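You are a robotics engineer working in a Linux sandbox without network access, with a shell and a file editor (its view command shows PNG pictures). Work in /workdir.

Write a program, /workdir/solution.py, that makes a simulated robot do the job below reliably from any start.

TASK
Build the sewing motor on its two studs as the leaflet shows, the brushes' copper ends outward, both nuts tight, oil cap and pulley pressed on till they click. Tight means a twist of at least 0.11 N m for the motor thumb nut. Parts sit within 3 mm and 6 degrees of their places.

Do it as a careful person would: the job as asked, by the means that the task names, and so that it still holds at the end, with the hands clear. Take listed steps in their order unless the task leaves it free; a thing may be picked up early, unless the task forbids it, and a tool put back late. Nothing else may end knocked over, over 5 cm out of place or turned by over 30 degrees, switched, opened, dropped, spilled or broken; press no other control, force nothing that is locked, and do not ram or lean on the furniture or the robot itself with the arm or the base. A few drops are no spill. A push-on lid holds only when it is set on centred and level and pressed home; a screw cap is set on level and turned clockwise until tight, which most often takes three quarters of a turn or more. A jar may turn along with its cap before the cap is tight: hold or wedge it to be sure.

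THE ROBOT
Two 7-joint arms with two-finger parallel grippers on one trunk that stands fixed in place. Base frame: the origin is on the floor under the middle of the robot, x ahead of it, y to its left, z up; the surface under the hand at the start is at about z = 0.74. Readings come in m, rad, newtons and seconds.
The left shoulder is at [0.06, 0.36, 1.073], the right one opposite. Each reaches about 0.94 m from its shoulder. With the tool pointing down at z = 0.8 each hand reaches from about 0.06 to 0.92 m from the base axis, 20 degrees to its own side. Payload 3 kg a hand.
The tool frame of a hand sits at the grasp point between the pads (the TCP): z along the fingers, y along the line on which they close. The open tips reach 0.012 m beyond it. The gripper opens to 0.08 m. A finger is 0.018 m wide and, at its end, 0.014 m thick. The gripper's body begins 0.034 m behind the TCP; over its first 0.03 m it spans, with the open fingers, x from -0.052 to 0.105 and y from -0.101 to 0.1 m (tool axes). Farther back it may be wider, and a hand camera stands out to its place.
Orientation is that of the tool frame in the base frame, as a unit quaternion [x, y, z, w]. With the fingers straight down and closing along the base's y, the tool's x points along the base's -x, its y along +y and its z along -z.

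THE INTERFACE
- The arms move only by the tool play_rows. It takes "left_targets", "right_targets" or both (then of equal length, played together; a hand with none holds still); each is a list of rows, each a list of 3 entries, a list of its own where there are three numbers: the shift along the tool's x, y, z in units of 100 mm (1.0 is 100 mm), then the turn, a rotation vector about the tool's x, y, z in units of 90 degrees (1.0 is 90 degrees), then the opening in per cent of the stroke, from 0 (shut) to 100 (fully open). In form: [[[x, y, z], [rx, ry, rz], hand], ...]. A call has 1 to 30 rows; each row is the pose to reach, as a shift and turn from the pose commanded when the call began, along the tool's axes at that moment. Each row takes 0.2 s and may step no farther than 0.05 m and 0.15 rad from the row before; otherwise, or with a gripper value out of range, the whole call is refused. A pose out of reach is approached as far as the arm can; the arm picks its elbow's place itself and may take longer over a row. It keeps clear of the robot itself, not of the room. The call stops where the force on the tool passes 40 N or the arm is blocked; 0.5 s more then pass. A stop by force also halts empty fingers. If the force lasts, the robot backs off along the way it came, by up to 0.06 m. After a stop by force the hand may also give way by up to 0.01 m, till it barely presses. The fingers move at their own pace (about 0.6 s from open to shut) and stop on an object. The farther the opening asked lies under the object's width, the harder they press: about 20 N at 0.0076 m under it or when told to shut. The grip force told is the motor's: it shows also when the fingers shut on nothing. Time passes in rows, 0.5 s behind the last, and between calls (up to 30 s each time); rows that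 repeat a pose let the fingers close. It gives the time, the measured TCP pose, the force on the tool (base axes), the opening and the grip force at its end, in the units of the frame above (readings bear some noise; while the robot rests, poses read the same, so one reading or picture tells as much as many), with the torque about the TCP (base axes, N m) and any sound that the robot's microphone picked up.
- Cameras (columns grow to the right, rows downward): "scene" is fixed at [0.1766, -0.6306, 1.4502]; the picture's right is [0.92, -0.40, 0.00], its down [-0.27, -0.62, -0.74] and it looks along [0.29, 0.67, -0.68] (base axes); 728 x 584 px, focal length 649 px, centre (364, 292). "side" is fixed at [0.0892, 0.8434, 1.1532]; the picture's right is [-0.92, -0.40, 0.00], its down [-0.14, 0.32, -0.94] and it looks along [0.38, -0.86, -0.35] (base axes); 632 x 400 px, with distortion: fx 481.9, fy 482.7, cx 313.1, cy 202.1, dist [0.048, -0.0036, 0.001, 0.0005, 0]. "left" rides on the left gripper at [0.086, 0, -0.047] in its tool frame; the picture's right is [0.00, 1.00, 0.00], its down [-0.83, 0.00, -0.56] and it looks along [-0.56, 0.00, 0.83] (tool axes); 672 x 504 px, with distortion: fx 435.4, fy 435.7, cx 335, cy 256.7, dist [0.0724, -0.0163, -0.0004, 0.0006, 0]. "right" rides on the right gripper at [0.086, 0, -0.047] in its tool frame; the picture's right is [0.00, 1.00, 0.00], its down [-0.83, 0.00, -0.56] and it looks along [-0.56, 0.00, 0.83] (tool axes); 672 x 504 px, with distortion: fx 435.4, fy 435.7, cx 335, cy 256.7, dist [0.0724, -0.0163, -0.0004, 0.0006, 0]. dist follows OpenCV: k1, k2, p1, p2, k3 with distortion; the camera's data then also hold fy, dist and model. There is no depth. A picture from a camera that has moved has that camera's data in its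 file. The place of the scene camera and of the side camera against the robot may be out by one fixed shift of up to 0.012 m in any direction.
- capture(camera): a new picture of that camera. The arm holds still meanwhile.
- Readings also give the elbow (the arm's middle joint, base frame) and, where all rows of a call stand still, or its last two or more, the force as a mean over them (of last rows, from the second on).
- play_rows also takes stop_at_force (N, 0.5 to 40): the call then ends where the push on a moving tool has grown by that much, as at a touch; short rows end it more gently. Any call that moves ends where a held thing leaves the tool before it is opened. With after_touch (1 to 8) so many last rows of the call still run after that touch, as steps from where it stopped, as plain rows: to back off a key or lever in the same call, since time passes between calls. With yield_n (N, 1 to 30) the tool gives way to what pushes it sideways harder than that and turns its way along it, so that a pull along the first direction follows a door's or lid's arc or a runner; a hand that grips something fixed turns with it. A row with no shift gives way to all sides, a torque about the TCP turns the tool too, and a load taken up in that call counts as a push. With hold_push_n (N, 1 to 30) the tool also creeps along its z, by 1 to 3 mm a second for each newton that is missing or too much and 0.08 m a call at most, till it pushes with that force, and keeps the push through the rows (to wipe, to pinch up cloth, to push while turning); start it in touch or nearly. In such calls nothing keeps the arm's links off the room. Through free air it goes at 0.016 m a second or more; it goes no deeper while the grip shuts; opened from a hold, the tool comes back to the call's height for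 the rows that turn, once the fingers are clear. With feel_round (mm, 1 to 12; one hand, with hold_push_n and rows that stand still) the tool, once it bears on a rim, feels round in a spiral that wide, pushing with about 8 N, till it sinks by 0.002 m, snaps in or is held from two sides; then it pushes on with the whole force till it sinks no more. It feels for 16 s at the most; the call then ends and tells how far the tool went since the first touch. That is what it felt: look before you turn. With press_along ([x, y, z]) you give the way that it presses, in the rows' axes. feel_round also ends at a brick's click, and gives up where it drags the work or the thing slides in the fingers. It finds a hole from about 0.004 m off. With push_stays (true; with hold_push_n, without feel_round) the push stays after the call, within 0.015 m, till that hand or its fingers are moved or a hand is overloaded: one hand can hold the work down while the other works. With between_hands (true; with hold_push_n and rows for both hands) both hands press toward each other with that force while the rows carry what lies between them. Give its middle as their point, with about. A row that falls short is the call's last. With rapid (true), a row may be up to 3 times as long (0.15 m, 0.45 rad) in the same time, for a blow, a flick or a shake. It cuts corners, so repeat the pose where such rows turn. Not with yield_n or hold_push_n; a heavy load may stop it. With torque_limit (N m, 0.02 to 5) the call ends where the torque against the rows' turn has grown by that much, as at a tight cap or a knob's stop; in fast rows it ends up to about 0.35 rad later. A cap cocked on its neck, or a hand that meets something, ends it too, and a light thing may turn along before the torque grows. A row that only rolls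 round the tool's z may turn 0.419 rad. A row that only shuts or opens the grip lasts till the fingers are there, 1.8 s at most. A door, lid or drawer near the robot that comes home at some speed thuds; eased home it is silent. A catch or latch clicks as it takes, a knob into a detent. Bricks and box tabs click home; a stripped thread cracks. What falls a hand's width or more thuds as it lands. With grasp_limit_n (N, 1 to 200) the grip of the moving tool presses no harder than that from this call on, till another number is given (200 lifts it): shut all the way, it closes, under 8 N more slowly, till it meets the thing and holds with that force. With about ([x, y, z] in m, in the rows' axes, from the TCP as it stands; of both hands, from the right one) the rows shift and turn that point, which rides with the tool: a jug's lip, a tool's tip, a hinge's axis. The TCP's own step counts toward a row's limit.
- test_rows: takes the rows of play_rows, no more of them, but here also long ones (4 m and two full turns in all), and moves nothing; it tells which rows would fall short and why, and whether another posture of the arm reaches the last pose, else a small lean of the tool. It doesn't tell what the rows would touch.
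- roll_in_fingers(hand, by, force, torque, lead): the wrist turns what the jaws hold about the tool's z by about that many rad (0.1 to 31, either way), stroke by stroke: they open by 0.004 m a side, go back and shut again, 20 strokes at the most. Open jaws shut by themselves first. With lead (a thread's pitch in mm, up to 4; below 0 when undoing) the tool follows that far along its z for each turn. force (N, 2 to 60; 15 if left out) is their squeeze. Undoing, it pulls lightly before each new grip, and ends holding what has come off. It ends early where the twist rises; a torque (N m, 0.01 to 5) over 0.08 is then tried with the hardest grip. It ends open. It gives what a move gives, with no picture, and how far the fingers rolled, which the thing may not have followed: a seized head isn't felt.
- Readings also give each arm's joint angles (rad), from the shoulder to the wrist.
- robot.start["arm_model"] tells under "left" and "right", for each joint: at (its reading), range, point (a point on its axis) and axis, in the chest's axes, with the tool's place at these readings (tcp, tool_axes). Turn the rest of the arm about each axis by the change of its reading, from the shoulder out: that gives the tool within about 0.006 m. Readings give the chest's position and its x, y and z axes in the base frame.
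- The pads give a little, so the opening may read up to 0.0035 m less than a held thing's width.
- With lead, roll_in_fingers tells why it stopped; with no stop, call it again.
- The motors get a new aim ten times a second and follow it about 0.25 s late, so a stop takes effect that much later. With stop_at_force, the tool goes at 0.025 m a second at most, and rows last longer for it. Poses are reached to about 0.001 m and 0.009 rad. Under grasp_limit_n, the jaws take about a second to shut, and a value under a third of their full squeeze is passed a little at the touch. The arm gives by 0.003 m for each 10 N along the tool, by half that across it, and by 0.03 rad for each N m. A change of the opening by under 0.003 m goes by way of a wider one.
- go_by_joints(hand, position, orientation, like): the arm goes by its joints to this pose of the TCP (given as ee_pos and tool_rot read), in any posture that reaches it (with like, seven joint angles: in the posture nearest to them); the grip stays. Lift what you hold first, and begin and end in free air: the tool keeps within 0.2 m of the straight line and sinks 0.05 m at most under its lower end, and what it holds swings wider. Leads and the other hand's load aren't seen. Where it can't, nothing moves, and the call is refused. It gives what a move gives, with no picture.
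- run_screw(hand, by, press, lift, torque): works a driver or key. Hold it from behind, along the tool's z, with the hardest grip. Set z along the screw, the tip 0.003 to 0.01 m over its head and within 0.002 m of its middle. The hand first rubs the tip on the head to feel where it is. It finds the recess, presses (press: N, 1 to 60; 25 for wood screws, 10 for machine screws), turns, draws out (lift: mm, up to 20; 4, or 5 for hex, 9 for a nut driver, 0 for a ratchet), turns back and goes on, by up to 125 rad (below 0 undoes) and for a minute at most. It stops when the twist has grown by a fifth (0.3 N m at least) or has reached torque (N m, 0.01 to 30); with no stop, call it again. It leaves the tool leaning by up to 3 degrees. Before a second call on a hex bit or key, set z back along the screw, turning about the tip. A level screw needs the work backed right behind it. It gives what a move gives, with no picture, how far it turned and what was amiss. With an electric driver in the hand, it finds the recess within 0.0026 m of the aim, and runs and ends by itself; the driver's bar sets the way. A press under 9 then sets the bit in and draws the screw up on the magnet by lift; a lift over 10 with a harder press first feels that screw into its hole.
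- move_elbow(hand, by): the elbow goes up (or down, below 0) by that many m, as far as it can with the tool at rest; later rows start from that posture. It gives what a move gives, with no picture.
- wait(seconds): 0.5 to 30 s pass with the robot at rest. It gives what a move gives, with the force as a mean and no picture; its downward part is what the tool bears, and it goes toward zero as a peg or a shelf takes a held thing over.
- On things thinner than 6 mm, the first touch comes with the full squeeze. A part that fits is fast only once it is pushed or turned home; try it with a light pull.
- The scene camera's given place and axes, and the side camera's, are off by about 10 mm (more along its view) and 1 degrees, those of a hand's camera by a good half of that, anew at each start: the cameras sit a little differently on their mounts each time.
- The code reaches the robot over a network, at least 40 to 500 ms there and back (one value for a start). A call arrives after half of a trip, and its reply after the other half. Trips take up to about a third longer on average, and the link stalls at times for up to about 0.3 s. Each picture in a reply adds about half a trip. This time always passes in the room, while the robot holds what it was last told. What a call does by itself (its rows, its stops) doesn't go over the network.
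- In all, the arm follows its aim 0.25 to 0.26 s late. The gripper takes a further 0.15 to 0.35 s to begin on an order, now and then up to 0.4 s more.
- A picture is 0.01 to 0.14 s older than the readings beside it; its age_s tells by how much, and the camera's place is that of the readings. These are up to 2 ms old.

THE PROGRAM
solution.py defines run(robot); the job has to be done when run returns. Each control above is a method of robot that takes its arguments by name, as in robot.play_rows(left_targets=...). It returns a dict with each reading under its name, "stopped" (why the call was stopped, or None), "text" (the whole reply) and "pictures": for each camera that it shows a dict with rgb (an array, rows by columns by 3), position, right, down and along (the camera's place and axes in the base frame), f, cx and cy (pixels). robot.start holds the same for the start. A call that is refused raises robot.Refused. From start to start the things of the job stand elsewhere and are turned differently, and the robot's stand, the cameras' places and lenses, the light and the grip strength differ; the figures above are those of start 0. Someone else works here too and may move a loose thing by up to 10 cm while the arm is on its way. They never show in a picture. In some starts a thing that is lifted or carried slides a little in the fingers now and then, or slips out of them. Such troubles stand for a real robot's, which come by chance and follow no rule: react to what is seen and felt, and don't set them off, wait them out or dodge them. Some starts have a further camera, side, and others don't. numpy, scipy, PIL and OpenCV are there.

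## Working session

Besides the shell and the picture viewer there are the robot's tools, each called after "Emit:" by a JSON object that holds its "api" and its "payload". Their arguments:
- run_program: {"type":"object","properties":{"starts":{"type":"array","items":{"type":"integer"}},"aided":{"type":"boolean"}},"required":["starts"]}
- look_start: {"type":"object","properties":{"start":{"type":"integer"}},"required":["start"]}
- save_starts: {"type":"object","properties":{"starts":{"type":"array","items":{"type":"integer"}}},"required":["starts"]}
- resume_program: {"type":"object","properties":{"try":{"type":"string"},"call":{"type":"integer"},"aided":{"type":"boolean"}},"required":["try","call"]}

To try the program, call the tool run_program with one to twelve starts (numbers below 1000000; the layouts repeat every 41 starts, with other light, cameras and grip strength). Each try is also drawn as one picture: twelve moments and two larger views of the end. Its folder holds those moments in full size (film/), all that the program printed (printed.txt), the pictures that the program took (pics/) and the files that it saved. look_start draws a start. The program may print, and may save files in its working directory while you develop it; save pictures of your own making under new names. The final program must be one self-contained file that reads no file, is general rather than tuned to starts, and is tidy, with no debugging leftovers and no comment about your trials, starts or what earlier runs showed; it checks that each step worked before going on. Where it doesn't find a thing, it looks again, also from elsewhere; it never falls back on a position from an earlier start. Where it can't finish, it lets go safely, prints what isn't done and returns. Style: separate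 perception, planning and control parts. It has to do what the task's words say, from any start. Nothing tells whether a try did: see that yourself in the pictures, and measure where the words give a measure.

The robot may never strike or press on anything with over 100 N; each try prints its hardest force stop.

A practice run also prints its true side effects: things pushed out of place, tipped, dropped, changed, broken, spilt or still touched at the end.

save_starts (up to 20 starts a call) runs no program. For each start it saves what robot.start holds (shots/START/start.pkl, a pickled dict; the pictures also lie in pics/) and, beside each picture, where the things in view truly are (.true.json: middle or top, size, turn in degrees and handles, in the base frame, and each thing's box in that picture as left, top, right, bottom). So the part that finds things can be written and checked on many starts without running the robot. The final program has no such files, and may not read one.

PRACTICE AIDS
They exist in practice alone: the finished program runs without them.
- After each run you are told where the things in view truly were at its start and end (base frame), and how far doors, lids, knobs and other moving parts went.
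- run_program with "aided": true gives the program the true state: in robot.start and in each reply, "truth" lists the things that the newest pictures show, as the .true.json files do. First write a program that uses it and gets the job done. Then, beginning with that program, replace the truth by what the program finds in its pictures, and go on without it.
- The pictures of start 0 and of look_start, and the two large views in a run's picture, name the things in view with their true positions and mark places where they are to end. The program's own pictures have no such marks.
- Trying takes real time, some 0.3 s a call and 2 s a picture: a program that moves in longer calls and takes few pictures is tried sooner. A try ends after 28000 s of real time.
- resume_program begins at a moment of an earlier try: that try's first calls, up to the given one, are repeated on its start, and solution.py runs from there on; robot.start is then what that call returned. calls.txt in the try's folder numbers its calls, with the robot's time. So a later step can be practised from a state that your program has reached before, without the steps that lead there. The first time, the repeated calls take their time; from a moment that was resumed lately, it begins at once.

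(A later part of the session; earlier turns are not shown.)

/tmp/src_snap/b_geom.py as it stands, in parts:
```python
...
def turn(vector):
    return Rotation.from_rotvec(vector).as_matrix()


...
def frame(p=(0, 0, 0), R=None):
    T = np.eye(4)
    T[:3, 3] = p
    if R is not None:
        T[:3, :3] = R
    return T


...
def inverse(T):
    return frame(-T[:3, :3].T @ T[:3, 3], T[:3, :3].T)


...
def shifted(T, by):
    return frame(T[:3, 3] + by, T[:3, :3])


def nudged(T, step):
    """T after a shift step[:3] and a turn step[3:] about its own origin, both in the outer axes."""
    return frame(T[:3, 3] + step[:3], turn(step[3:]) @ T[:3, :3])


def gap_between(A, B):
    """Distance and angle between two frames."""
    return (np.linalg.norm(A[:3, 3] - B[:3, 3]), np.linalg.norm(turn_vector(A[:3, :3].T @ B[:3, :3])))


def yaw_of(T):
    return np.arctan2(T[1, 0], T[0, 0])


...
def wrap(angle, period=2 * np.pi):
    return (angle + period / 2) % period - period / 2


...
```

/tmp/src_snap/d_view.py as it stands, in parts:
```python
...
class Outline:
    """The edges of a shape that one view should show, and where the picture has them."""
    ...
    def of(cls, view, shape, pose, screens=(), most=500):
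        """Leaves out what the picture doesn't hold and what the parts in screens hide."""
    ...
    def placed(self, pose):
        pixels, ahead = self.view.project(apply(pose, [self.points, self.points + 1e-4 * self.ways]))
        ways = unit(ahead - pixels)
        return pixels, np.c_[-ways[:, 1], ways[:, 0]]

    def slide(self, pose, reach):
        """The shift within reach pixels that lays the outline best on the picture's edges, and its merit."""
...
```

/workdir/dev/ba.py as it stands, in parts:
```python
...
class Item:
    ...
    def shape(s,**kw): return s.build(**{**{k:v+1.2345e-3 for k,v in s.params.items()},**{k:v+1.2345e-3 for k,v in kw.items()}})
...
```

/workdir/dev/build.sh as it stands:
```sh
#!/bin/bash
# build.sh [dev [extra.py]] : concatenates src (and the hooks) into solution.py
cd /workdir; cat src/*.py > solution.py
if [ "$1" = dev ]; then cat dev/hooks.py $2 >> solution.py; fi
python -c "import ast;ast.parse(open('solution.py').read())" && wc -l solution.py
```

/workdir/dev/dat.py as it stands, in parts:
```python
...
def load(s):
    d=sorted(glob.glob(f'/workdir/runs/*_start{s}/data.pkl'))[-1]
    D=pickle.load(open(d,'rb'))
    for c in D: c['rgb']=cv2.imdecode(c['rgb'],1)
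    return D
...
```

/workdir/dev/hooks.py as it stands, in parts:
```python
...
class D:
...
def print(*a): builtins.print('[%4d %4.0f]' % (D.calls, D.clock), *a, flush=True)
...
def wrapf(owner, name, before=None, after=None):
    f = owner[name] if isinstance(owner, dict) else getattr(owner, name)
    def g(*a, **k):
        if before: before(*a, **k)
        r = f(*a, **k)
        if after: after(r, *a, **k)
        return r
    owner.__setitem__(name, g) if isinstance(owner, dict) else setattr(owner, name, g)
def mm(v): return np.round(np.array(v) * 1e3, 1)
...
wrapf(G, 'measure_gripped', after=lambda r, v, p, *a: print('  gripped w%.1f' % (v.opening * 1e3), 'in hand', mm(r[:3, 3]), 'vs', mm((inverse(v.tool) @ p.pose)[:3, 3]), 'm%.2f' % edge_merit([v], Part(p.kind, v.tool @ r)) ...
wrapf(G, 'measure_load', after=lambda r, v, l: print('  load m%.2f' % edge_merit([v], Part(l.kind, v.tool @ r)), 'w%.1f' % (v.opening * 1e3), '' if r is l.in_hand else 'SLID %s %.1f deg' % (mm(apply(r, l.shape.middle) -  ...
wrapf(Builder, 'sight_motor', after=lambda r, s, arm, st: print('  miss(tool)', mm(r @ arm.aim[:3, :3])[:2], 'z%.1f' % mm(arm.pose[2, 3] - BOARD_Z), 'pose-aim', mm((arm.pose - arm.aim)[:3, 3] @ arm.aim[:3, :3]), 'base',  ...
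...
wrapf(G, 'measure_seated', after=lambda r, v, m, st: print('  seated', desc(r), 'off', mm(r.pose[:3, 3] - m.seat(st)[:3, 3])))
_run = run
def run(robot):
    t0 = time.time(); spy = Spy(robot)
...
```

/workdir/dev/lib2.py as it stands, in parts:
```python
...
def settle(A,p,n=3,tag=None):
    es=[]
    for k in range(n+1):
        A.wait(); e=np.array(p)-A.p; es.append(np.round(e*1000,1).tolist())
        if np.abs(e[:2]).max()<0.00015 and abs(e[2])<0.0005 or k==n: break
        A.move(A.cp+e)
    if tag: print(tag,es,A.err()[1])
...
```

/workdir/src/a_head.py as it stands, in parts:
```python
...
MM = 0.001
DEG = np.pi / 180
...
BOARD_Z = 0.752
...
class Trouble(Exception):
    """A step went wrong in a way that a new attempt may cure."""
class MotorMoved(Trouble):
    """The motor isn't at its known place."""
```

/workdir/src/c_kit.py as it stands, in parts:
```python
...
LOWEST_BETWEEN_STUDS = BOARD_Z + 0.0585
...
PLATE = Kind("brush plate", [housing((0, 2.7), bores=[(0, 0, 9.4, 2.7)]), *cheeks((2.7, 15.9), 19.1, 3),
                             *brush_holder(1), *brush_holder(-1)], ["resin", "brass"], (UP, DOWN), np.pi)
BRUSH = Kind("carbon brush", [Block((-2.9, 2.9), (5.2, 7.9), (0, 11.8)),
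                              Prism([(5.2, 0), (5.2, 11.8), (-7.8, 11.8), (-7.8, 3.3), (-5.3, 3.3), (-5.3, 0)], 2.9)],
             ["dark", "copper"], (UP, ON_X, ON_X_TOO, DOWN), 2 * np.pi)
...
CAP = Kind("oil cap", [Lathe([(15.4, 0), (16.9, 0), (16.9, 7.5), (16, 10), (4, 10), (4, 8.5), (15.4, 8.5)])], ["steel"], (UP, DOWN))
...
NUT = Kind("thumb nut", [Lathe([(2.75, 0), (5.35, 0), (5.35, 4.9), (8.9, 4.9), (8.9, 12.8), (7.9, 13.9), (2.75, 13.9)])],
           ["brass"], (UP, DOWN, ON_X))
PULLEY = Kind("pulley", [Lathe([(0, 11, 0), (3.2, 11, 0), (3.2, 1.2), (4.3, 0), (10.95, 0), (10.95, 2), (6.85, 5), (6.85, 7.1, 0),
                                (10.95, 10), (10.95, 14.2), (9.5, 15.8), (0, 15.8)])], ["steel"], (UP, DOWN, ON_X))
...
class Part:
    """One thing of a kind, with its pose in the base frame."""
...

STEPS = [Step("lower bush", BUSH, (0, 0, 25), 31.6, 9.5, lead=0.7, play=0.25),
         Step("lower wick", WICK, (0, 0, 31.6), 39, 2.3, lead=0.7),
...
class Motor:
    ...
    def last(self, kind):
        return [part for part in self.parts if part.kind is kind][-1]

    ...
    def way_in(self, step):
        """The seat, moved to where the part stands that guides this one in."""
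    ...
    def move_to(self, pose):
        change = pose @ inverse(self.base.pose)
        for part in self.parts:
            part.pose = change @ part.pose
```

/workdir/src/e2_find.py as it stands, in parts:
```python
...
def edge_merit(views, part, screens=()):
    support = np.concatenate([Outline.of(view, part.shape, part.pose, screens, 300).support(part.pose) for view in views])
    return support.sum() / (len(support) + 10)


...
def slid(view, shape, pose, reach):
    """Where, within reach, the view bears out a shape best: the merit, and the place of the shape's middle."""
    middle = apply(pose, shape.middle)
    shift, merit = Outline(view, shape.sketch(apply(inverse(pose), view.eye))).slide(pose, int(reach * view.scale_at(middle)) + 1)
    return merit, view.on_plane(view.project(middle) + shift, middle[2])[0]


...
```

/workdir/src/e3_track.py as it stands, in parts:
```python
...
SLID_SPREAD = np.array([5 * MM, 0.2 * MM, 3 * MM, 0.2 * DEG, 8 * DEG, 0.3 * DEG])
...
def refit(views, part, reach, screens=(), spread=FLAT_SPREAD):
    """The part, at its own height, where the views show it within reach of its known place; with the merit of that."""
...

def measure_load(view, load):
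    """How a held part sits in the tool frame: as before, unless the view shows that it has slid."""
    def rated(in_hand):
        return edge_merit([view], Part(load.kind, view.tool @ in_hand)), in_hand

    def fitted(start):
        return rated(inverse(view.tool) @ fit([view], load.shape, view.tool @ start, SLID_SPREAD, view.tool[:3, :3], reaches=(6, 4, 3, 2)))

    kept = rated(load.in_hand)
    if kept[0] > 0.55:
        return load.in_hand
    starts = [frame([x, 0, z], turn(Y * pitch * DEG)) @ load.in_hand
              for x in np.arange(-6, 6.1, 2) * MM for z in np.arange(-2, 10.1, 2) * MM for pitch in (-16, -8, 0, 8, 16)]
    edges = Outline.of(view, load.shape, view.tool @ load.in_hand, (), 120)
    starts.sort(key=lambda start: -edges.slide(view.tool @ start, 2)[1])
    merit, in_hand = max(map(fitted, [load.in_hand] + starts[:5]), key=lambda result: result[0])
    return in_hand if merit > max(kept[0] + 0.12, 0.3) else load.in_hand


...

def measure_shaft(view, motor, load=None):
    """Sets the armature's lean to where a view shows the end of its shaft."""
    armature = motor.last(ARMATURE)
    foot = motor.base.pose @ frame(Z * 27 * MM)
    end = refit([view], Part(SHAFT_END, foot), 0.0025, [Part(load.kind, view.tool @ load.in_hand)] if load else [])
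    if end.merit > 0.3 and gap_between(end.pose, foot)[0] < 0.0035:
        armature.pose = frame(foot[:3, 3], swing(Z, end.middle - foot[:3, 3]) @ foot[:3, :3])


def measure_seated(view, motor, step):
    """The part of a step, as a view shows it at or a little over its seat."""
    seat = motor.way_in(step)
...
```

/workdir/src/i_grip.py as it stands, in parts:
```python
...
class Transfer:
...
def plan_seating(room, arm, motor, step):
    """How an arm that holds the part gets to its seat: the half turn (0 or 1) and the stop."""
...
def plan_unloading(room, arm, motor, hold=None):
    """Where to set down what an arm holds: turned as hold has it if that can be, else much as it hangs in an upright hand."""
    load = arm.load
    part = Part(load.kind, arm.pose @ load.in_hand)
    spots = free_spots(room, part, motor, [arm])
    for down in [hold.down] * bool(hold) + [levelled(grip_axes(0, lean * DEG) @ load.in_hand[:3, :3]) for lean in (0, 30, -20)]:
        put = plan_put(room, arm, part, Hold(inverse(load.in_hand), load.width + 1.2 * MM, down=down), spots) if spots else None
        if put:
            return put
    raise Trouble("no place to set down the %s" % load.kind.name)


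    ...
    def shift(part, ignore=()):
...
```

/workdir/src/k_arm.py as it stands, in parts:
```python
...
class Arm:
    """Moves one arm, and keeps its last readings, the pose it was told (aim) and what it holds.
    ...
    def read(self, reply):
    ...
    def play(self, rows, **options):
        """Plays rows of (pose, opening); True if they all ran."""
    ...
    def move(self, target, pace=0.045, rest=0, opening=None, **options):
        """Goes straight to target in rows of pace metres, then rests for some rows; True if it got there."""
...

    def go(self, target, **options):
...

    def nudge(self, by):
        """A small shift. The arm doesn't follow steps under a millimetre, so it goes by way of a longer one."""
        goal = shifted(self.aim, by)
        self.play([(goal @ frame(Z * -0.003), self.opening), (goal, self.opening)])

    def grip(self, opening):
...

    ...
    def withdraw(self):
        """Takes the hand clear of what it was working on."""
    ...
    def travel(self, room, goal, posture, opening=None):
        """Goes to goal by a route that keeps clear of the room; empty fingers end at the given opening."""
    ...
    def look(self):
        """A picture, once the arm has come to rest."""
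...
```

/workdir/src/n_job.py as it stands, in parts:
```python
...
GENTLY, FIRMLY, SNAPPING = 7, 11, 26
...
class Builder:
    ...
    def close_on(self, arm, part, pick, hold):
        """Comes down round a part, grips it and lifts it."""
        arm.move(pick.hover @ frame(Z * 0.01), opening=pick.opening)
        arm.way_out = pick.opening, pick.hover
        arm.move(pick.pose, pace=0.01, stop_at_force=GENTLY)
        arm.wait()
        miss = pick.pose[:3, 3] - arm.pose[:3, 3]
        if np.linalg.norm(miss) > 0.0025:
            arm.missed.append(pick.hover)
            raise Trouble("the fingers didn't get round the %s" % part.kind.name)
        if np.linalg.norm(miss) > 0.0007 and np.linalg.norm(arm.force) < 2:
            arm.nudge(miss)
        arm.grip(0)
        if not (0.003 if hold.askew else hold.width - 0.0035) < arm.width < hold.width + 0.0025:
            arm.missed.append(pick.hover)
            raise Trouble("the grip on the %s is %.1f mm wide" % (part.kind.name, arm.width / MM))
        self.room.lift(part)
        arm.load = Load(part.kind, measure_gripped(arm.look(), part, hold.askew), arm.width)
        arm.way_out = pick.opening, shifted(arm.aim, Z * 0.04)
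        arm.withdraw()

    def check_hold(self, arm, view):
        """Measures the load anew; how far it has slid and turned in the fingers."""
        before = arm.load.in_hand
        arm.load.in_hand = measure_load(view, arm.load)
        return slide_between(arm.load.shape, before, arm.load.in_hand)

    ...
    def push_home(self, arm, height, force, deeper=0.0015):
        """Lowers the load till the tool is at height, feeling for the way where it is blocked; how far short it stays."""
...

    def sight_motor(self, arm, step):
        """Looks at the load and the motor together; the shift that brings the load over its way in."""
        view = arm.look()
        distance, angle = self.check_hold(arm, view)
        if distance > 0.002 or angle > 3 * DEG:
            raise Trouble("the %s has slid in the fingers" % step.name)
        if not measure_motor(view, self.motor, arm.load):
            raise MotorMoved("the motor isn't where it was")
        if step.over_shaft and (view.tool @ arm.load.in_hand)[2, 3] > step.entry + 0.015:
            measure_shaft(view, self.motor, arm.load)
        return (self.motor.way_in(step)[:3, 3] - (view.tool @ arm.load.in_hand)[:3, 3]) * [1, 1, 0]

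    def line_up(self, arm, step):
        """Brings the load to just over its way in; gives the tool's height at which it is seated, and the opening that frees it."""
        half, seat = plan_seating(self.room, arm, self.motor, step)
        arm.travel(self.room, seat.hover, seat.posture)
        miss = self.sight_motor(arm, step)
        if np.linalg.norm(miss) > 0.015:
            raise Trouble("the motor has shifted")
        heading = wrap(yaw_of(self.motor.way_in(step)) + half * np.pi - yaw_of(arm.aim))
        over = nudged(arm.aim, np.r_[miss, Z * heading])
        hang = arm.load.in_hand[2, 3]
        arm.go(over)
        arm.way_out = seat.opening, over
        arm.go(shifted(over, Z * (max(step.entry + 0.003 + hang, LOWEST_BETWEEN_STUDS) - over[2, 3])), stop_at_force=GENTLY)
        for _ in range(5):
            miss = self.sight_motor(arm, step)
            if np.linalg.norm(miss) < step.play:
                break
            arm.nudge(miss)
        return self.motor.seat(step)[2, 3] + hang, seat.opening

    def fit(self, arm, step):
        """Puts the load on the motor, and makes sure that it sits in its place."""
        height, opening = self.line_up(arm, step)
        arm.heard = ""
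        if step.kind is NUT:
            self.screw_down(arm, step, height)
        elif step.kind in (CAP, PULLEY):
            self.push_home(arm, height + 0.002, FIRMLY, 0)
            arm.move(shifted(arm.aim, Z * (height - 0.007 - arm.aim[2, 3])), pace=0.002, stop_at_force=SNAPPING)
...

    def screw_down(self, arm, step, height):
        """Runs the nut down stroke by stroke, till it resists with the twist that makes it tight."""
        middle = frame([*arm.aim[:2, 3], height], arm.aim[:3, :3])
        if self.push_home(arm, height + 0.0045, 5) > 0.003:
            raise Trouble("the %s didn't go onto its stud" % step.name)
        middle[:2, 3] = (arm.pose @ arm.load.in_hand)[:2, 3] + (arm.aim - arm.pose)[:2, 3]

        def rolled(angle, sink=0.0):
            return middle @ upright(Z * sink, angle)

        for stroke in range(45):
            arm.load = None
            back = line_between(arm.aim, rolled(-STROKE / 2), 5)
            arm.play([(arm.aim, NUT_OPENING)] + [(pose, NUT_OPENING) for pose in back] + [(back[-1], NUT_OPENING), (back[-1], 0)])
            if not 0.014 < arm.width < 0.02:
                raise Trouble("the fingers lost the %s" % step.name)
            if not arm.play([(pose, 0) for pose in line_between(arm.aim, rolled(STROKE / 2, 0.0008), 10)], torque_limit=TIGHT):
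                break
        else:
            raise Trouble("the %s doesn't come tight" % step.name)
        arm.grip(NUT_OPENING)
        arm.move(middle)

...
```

View /tmp/m.png

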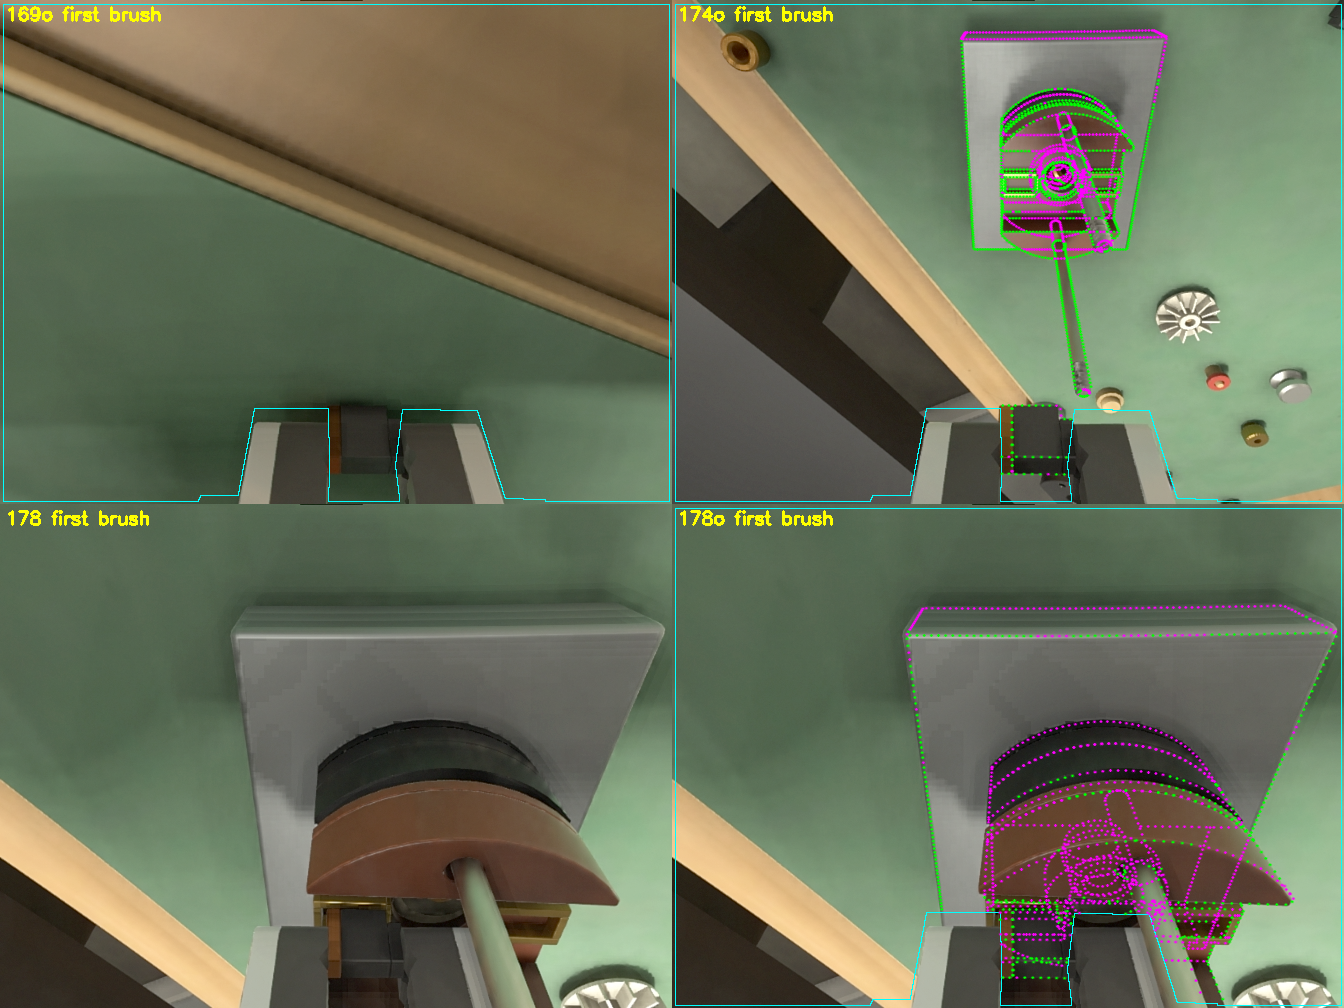

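```bash
cd /workdir; python - <<'EOF'
import re
def sub(f,a,b,n=1):
    s=open(f).read(); assert s.count(a)>=1,(f,a); open(f,'w').write(s.replace(a,b) if n==0 else s.replace(a,b,n))
sub('src/i_grip.py',"[hold.down] * bool(hold) + [","([hold.down] if hold else []) + [")
sub('src/k_arm.py','''    def nudge(self, by):
        """A small shift. The arm doesn't follow steps under a millimetre, so it goes by way of a longer one."""
        goal = shifted(self.aim, by)
        self.play([(goal @ frame(Z * -0.003), self.opening), (goal, self.opening)])
''','''    def settle(self, by, play):
        """Shifts the tool sideways till its reading has changed by that much, within play.

        The arm lands a little off its aim and doesn't follow very short steps, so it tries anew by way of longer ones.
        """
        place = self.pose[:3, 3] + by
        bias = 0.5 * (self.aim - self.pose)[:3, 3]
        for _ in range(24):
            miss = (place - self.pose[:3, 3]) * [1, 1, 0]
            if np.linalg.norm(miss) < play or np.linalg.norm(self.force) > 3:
                return
            goal = frame([*(place + bias)[:2], self.aim[2, 3]], self.aim[:3, :3])
            self.play([(shifted(goal, Z * 0.003), self.opening), (goal, self.opening)], stop_at_force=4)
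            bias = np.clip(bias + 0.5 * (place - self.pose[:3, 3]), -0.8 * MM, 0.8 * MM)
''')
sub('src/n_job.py','''        if np.linalg.norm(miss) > 0.0007 and np.linalg.norm(arm.force) < 2:
            arm.nudge(miss)
''','''        arm.settle(miss, 0.7 * MM)
''')
s=open('src/e3_track.py').read()
a=s.index('def measure_load'); b=s.index('def measure_shaft')
s=s[:a]+'''def measure_load(view, load, screens=()):
    """How a held part sits in the tool frame: as before, unless the view shows that it has slid."""
    def rated(in_hand):
        return edge_merit([view], Part(load.kind, view.tool @ in_hand), screens), in_hand

    def fitted(start):
        pose = fit([view], load.shape, view.tool @ start, SLID_SPREAD, view.tool[:3, :3], screens, (6, 4, 3, 2))
        return rated(inverse(view.tool) @ pose)

    kept = rated(load.in_hand)
    if kept[0] > 0.55:
        return load.in_hand
    starts = [frame([x, 0, z], turn(Y * pitch * DEG)) @ load.in_hand
              for x in np.arange(-6, 6.1, 2) * MM for z in np.arange(-2, 10.1, 2) * MM for pitch in (-16, -8, 0, 8, 16)]
    edges = Outline.of(view, load.shape, view.tool @ load.in_hand, screens, 120)
    starts.sort(key=lambda start: -edges.slide(view.tool @ start, 2)[1])
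    merit, in_hand = max(map(fitted, [load.in_hand] + starts[:5]), key=lambda result: result[0])
    moved = np.linalg.norm(edges.placed(view.tool @ in_hand)[0] - edges.placed(view.tool @ load.in_hand)[0], axis=1)
    return in_hand if merit > max(kept[0] + 0.12, 0.3) and moved.mean() > 1.5 else load.in_hand


def held_part(view, load):
    return [Part(load.kind, view.tool @ load.in_hand)] if load else []


def measure_motor(view, motor, load=None):
    """Sets the motor to where a view shows its base; False if it isn't near its known place."""
    screens = [part for part in motor.parts[1:] if part.shape.radius > 0.016] + held_part(view, load)
    found = [refit([view], motor.base, reach, screens) for reach in (0, 0.012)]
    merit, _, base = max((edge_merit([view], base, screens), -k, base) for k, base in enumerate(found))
    motor.base.merit = merit
    if merit > 0.3:
        motor.move_to(frame([*base.pose[:2, 3], BOARD_Z], turn(Z * yaw_of(base.pose))))
    return merit > 0.3


def measure_plate(view, motor, load):
    """Sets the brush plate, which has play on the studs, to where a view shows it."""
    plate = motor.last(PLATE)
    found = refit([view], plate, 0, [motor.base] + held_part(view, load))
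    if found.merit > 0.3 and gap_between(found.pose, plate.pose)[0] < 0.002:
        plate.pose = found.pose


'''+s[b:]
s=s.replace("[Part(load.kind, view.tool @ load.in_hand)] if load else [])\n    if end","held_part(view, load))\n    if end")
open('src/e3_track.py','w').write(s)

s=open('src/n_job.py').read()
s=s.replace("measure_load(view, arm.load)","measure_load(view, arm.load, self.motor.parts)")
a=s.index('    def sight_motor'); b=s.index('    def screw_down')
s=s[:a]+'''    def sight_motor(self, arm, step):
        """Looks at the load and the motor together; the shift that brings the load over its way in."""
        view = arm.look()
        distance, angle = self.check_hold(arm, view)
        if distance > 0.002 or angle > 3 * DEG:
            raise Trouble("the %s has slid in the fingers" % step.name)
        if not measure_motor(view, self.motor, arm.load):
            raise MotorMoved("the motor isn't where it was")
        if step.kind is BRUSH:
            measure_plate(view, self.motor, arm.load)
        if step.over_shaft and (view.tool @ arm.load.in_hand)[2, 3] > step.entry + 0.015:
            measure_shaft(view, self.motor, arm.load)
        return (self.motor.way_in(step)[:3, 3] - (view.tool @ arm.load.in_hand)[:3, 3]) * [1, 1, 0]

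    def line_up(self, arm, step):
        """Brings the load to just over its way in; gives the opening that will free it."""
        half, seat = plan_seating(self.room, arm, self.motor, step)
        arm.travel(self.room, seat.hover, seat.posture)
        miss = self.sight_motor(arm, step)
        if np.linalg.norm(miss) > 0.015:
            raise Trouble("the motor has shifted")
        heading = wrap(yaw_of(self.motor.way_in(step)) + half * np.pi - yaw_of(arm.aim))
        over = nudged(arm.aim, np.r_[miss, Z * heading])
        arm.go(over)
        arm.way_out = seat.opening, over
        height = max(step.entry + 0.003 + arm.load.in_hand[2, 3], LOWEST_BETWEEN_STUDS)
        arm.go(shifted(over, Z * (height - over[2, 3])), stop_at_force=GENTLY)
        arm.settle(self.sight_motor(arm, step), step.play)
        if step.play < 0.4 * MM:
            arm.settle(self.sight_motor(arm, step) * 0.6, step.play)
        return seat.opening

    def fit(self, arm, step):
        """Puts the load on the motor, and makes sure that it sits in its place."""
        opening = self.line_up(arm, step)
        hang = arm.load.in_hand[2, 3]
        height = self.motor.seat(step)[2, 3] + hang
        arm.heard = ""
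        if step.kind is NUT:
            self.screw_down(arm, step, height)
        elif step.kind in (CAP, PULLEY):
            self.push_home(arm, height + 0.003, FIRMLY, 0)
            arm.move(shifted(arm.aim, Z * (height - 0.007 - arm.aim[2, 3])), pace=0.002, stop_at_force=SNAPPING)
        elif arm.aim[2, 3] > LOWEST_BETWEEN_STUDS + 0.001:
            if step.over_shaft and self.push_home(arm, step.entry + hang - 0.006, FIRMLY, 0) < 0.002:
                arm.move(shifted(arm.aim, (self.motor.seat(step) - self.motor.way_in(step))[:3, 3]), stop_at_force=GENTLY)
            if self.push_home(arm, max(height, LOWEST_BETWEEN_STUDS + 0.0015), FIRMLY) > 0.004:
                raise Trouble("the %s didn't go in" % step.name)
        arm.grip(0.021 if step.kind is BRUSH else min(opening, arm.width + 0.009))
        clear = arm.way_out[1]
        arm.way_out = arm.opening, clear
        arm.move(shifted(arm.aim, Z * min(0.045, clear[2, 3] - arm.aim[2, 3])), pace=0.015)
        view = arm.look()
        measure_motor(view, self.motor)
        part = measure_seated(view, self.motor, step)
        self.motor.parts.append(part)
        self.room.parts.append(part)
        arm.withdraw()

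'''+s[b:]
open('src/n_job.py','w').write(s)
sub('src/c_kit.py','lead=0.7, play=0.25)','lead=0.7, play=0.2)')
sub('dev/hooks.py',"wrapf(G, 'measure_load', after=lambda r, v, l: print('  load m%.2f' % edge_merit([v], Part(l.kind, v.tool @ r))","wrapf(G, 'measure_load', after=lambda r, v, l, sc=(): print('  load m%.2f' % edge_merit([v], Part(l.kind, v.tool @ r), sc)")
sub('dev/hooks.py',"_run = run\n",'''def _settle(s, by, play, f=Arm.settle):
    n, place = D.calls, s.pose[:3, 3] + by; f(s, by, play)
    if D.calls > n: print('  settled in %d: left' % (D.calls - n), mm((place - s.pose[:3, 3]) @ s.aim[:3, :3])[:2])
Arm.settle = _settle
_run = run
''')
EOF
dev/build.sh dev
```

```text
2473 solution.py
```

Emit:
{"api": "resume_program", "payload": {"try": "022_start0", "call": 66, "aided": true}}

```text
start 0: the program ran to its end; ended at 1162 s after 577 calls; force stops 0; side effects: none; picture: runs/024_start0/film.png
truly, at the start (base frame, m): lower end shield middle [0.434, 0.063, 0.825], turned 60.0 degrees; bearing bush middle [0.33, 0.176, 0.759], turned 177.0 degrees; felt oil wick middle [0.38, 0.226, 0.761], turned -90.0 degrees; bearing bush middle [0.493, -0.333, 0.759], turned 28.0 degrees; felt oil wick middle [0.38, -0.146, 0.761], turned -90.0 degrees; brush plate middle [0.414, 0.423, 0.76], turned -178.0 degrees; carbon brush middle [0.574, 0.054, 0.758], turned -53.0 degrees; carbon brush middle [0.587, 0.289, 0.758], turned 24.0 degrees; field stack middle [0.341, 0.341, 0.776], turned 170.0 degrees; armature middle [0.467, 0.315, 0.769], turned 1.0 degrees; cooling fan middle [0.46, -0.085, 0.762], turned -90.0 degrees; thrust washer middle [0.46, -0.155, 0.763], turned -90.0 degrees; upper end shield middle [0.309, -0.237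, 0.761], turned 90.0 degrees; stud sleeve middle [0.38, -0.21, 0.761], turned -90.0 degrees; stud sleeve middle [0.38, -0.27, 0.761], turned -90.0 degrees; oil cap middle [0.323, -0.142, 0.757], turned -38.0 degrees
truly, at the end (base frame, m): lower end shield middle [0.434, 0.063, 0.825], turned 60.0 degrees; bearing bush middle [0.434, 0.063, 0.877], turned 175.0 degrees; felt oil wick middle [0.434, 0.063, 0.88], turned -111.0 degrees; bearing bush middle [0.434, 0.063, 0.784], turned -46.0 degrees; felt oil wick middle [0.434, 0.064, 0.787], turned -74.0 degrees; brush plate middle [0.434, 0.063, 0.802], turned -119.0 degrees; carbon brush middle [0.448, 0.055, 0.803], turned -119.0 degrees; carbon brush middle [0.419, 0.071, 0.803], turned 60.0 degrees; field stack middle [0.434, 0.063, 0.834], turned -119.0 degrees; armature middle [0.434, 0.063, 0.84], turned 55.0 degrees; cooling fan middle [0.434, 0.063, 0.861], turned -74.0 degrees; upper end shield middle [0.433, 0.063, 0.864], turned 60.0 degrees; stud sleeve middle [0.42, 0.04, 0.882], turned -72.0 degrees; stud sleeve middle [0.447, 0.086, 0.882], turned -57.0 degrees; oil cap middle [0.433, 0.063, 0.882], turned -10.0 degrees; motor thumb nut middle [0.572, 0.391, 0.759], turned -43.0 degrees
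[ 563 1020]   plan left thumb nut lean 0 head -14 c0.5 open+14  
[ 568 1027]   resight thumb nut at [ 418.8 -343.9    7. ] tilt 0 yaw 0 m0.76  moved [-0.   0.2  0. ]
[ 574 1036]   gripped w17.0 in hand [-0.9  0.  17.4] vs [-0.1  0.3 17.4] m0.55
[ 579 1045]   load m0.67 w17.0 
[ 579 1045] first nut: the motor isn't where it was
[ 586 1061]   load m0.62 w17.0 
[ 588 1066]     . play_rows z16.8 F [-0.5  0.7  0.1] T [ 0.    0.02 -0.01] stopped in row 5 (left hand): FORCE;  lies on the row's line, as far along as th
[ 590 1069] == first nut
[ 590 1069]   plan left thumb nut lean 0 head 15 c0.3 open+14  
[ 595 1076]   resight thumb nut at [ 531.9 -109.     7. ] tilt 0 yaw 0 m0.70  moved [0.1 0.1 0. ]
[ 601 1085]   gripped w17.3 in hand [-0.6  0.1 17.3] vs [ 0.3 -0.5 17.3] m0.62
[ 605 1091]   load m0.64 w17.3 
[ 605 1091] first nut: the motor isn't where it was
[ 611 1107]   load m0.68 w17.3 
[ 613 1111]     . play_rows z17.2 F [ 0.3 -1.2 -0.3] T [-0.02 -0.03 -0.01] stopped in row 5 (left hand): FORCE;  lies on the row's line, as far along as th
[ 615 1114] == first nut
[ 615 1114]   plan left thumb nut lean -0 head 90 c0.1 open+14  
[ 620 1120]   resight thumb nut at [492.6 390.9   7. ] tilt 0 yaw 0 m0.78  moved [ 1. -0.  0.]
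[ 626 1129]   gripped w17.0 in hand [-0.1  0.1 17.6] vs [ 0.2 -0.2 17.6] m0.66
[ 631 1137]   load m0.68 w16.9 
[ 631 1137] first nut: the motor isn't where it was
[ 638 1152]   load m0.69 w16.9 
[ 640 1156]     . play_rows z17.5 F [-0.2 -0.2 -0.2] T [-0.02 -0.02 -0.03] stopped in row 5 (left hand): FORCE;  lies on the row's line, as far along as th
[ 642 1159] == first nut
[ 642 1159] first nut: no arm reaches the motor
[ 642 1159] == first nut
[ 642 1159] first nut: no arm reaches the motor
[ 642 1159] == first nut
[ 642 1159] first nut: no arm reaches the motor
[ 642 1159] == first nut
[ 642 1159] first nut: no arm reaches the motor
[ 642 1159] == first nut
[ 642 1159] first nut: no arm reaches the motor
[ 642 1159] == first nut
[ 642 1159] first nut: no arm reaches the motor
[ 642 1159] == first nut
[ 642 1159] first nut: no arm reaches the motor
[ 642 1159] == first nut
[ 642 1159] first nut: no arm reaches the motor
[ 642 1159] == first nut
[ 642 1159] first nut: no arm reaches the motor
[ 642 1159] == first nut
[ 642 1159] first nut: no arm reaches the motor
[ 642 1159] == first nut
[ 642 1159] first nut: no arm reaches the motor
[ 642 1159] == first nut
[ 642 1159] first nut: no arm reaches the motor
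[ 643 1162] END real 1713 cpu 94
```

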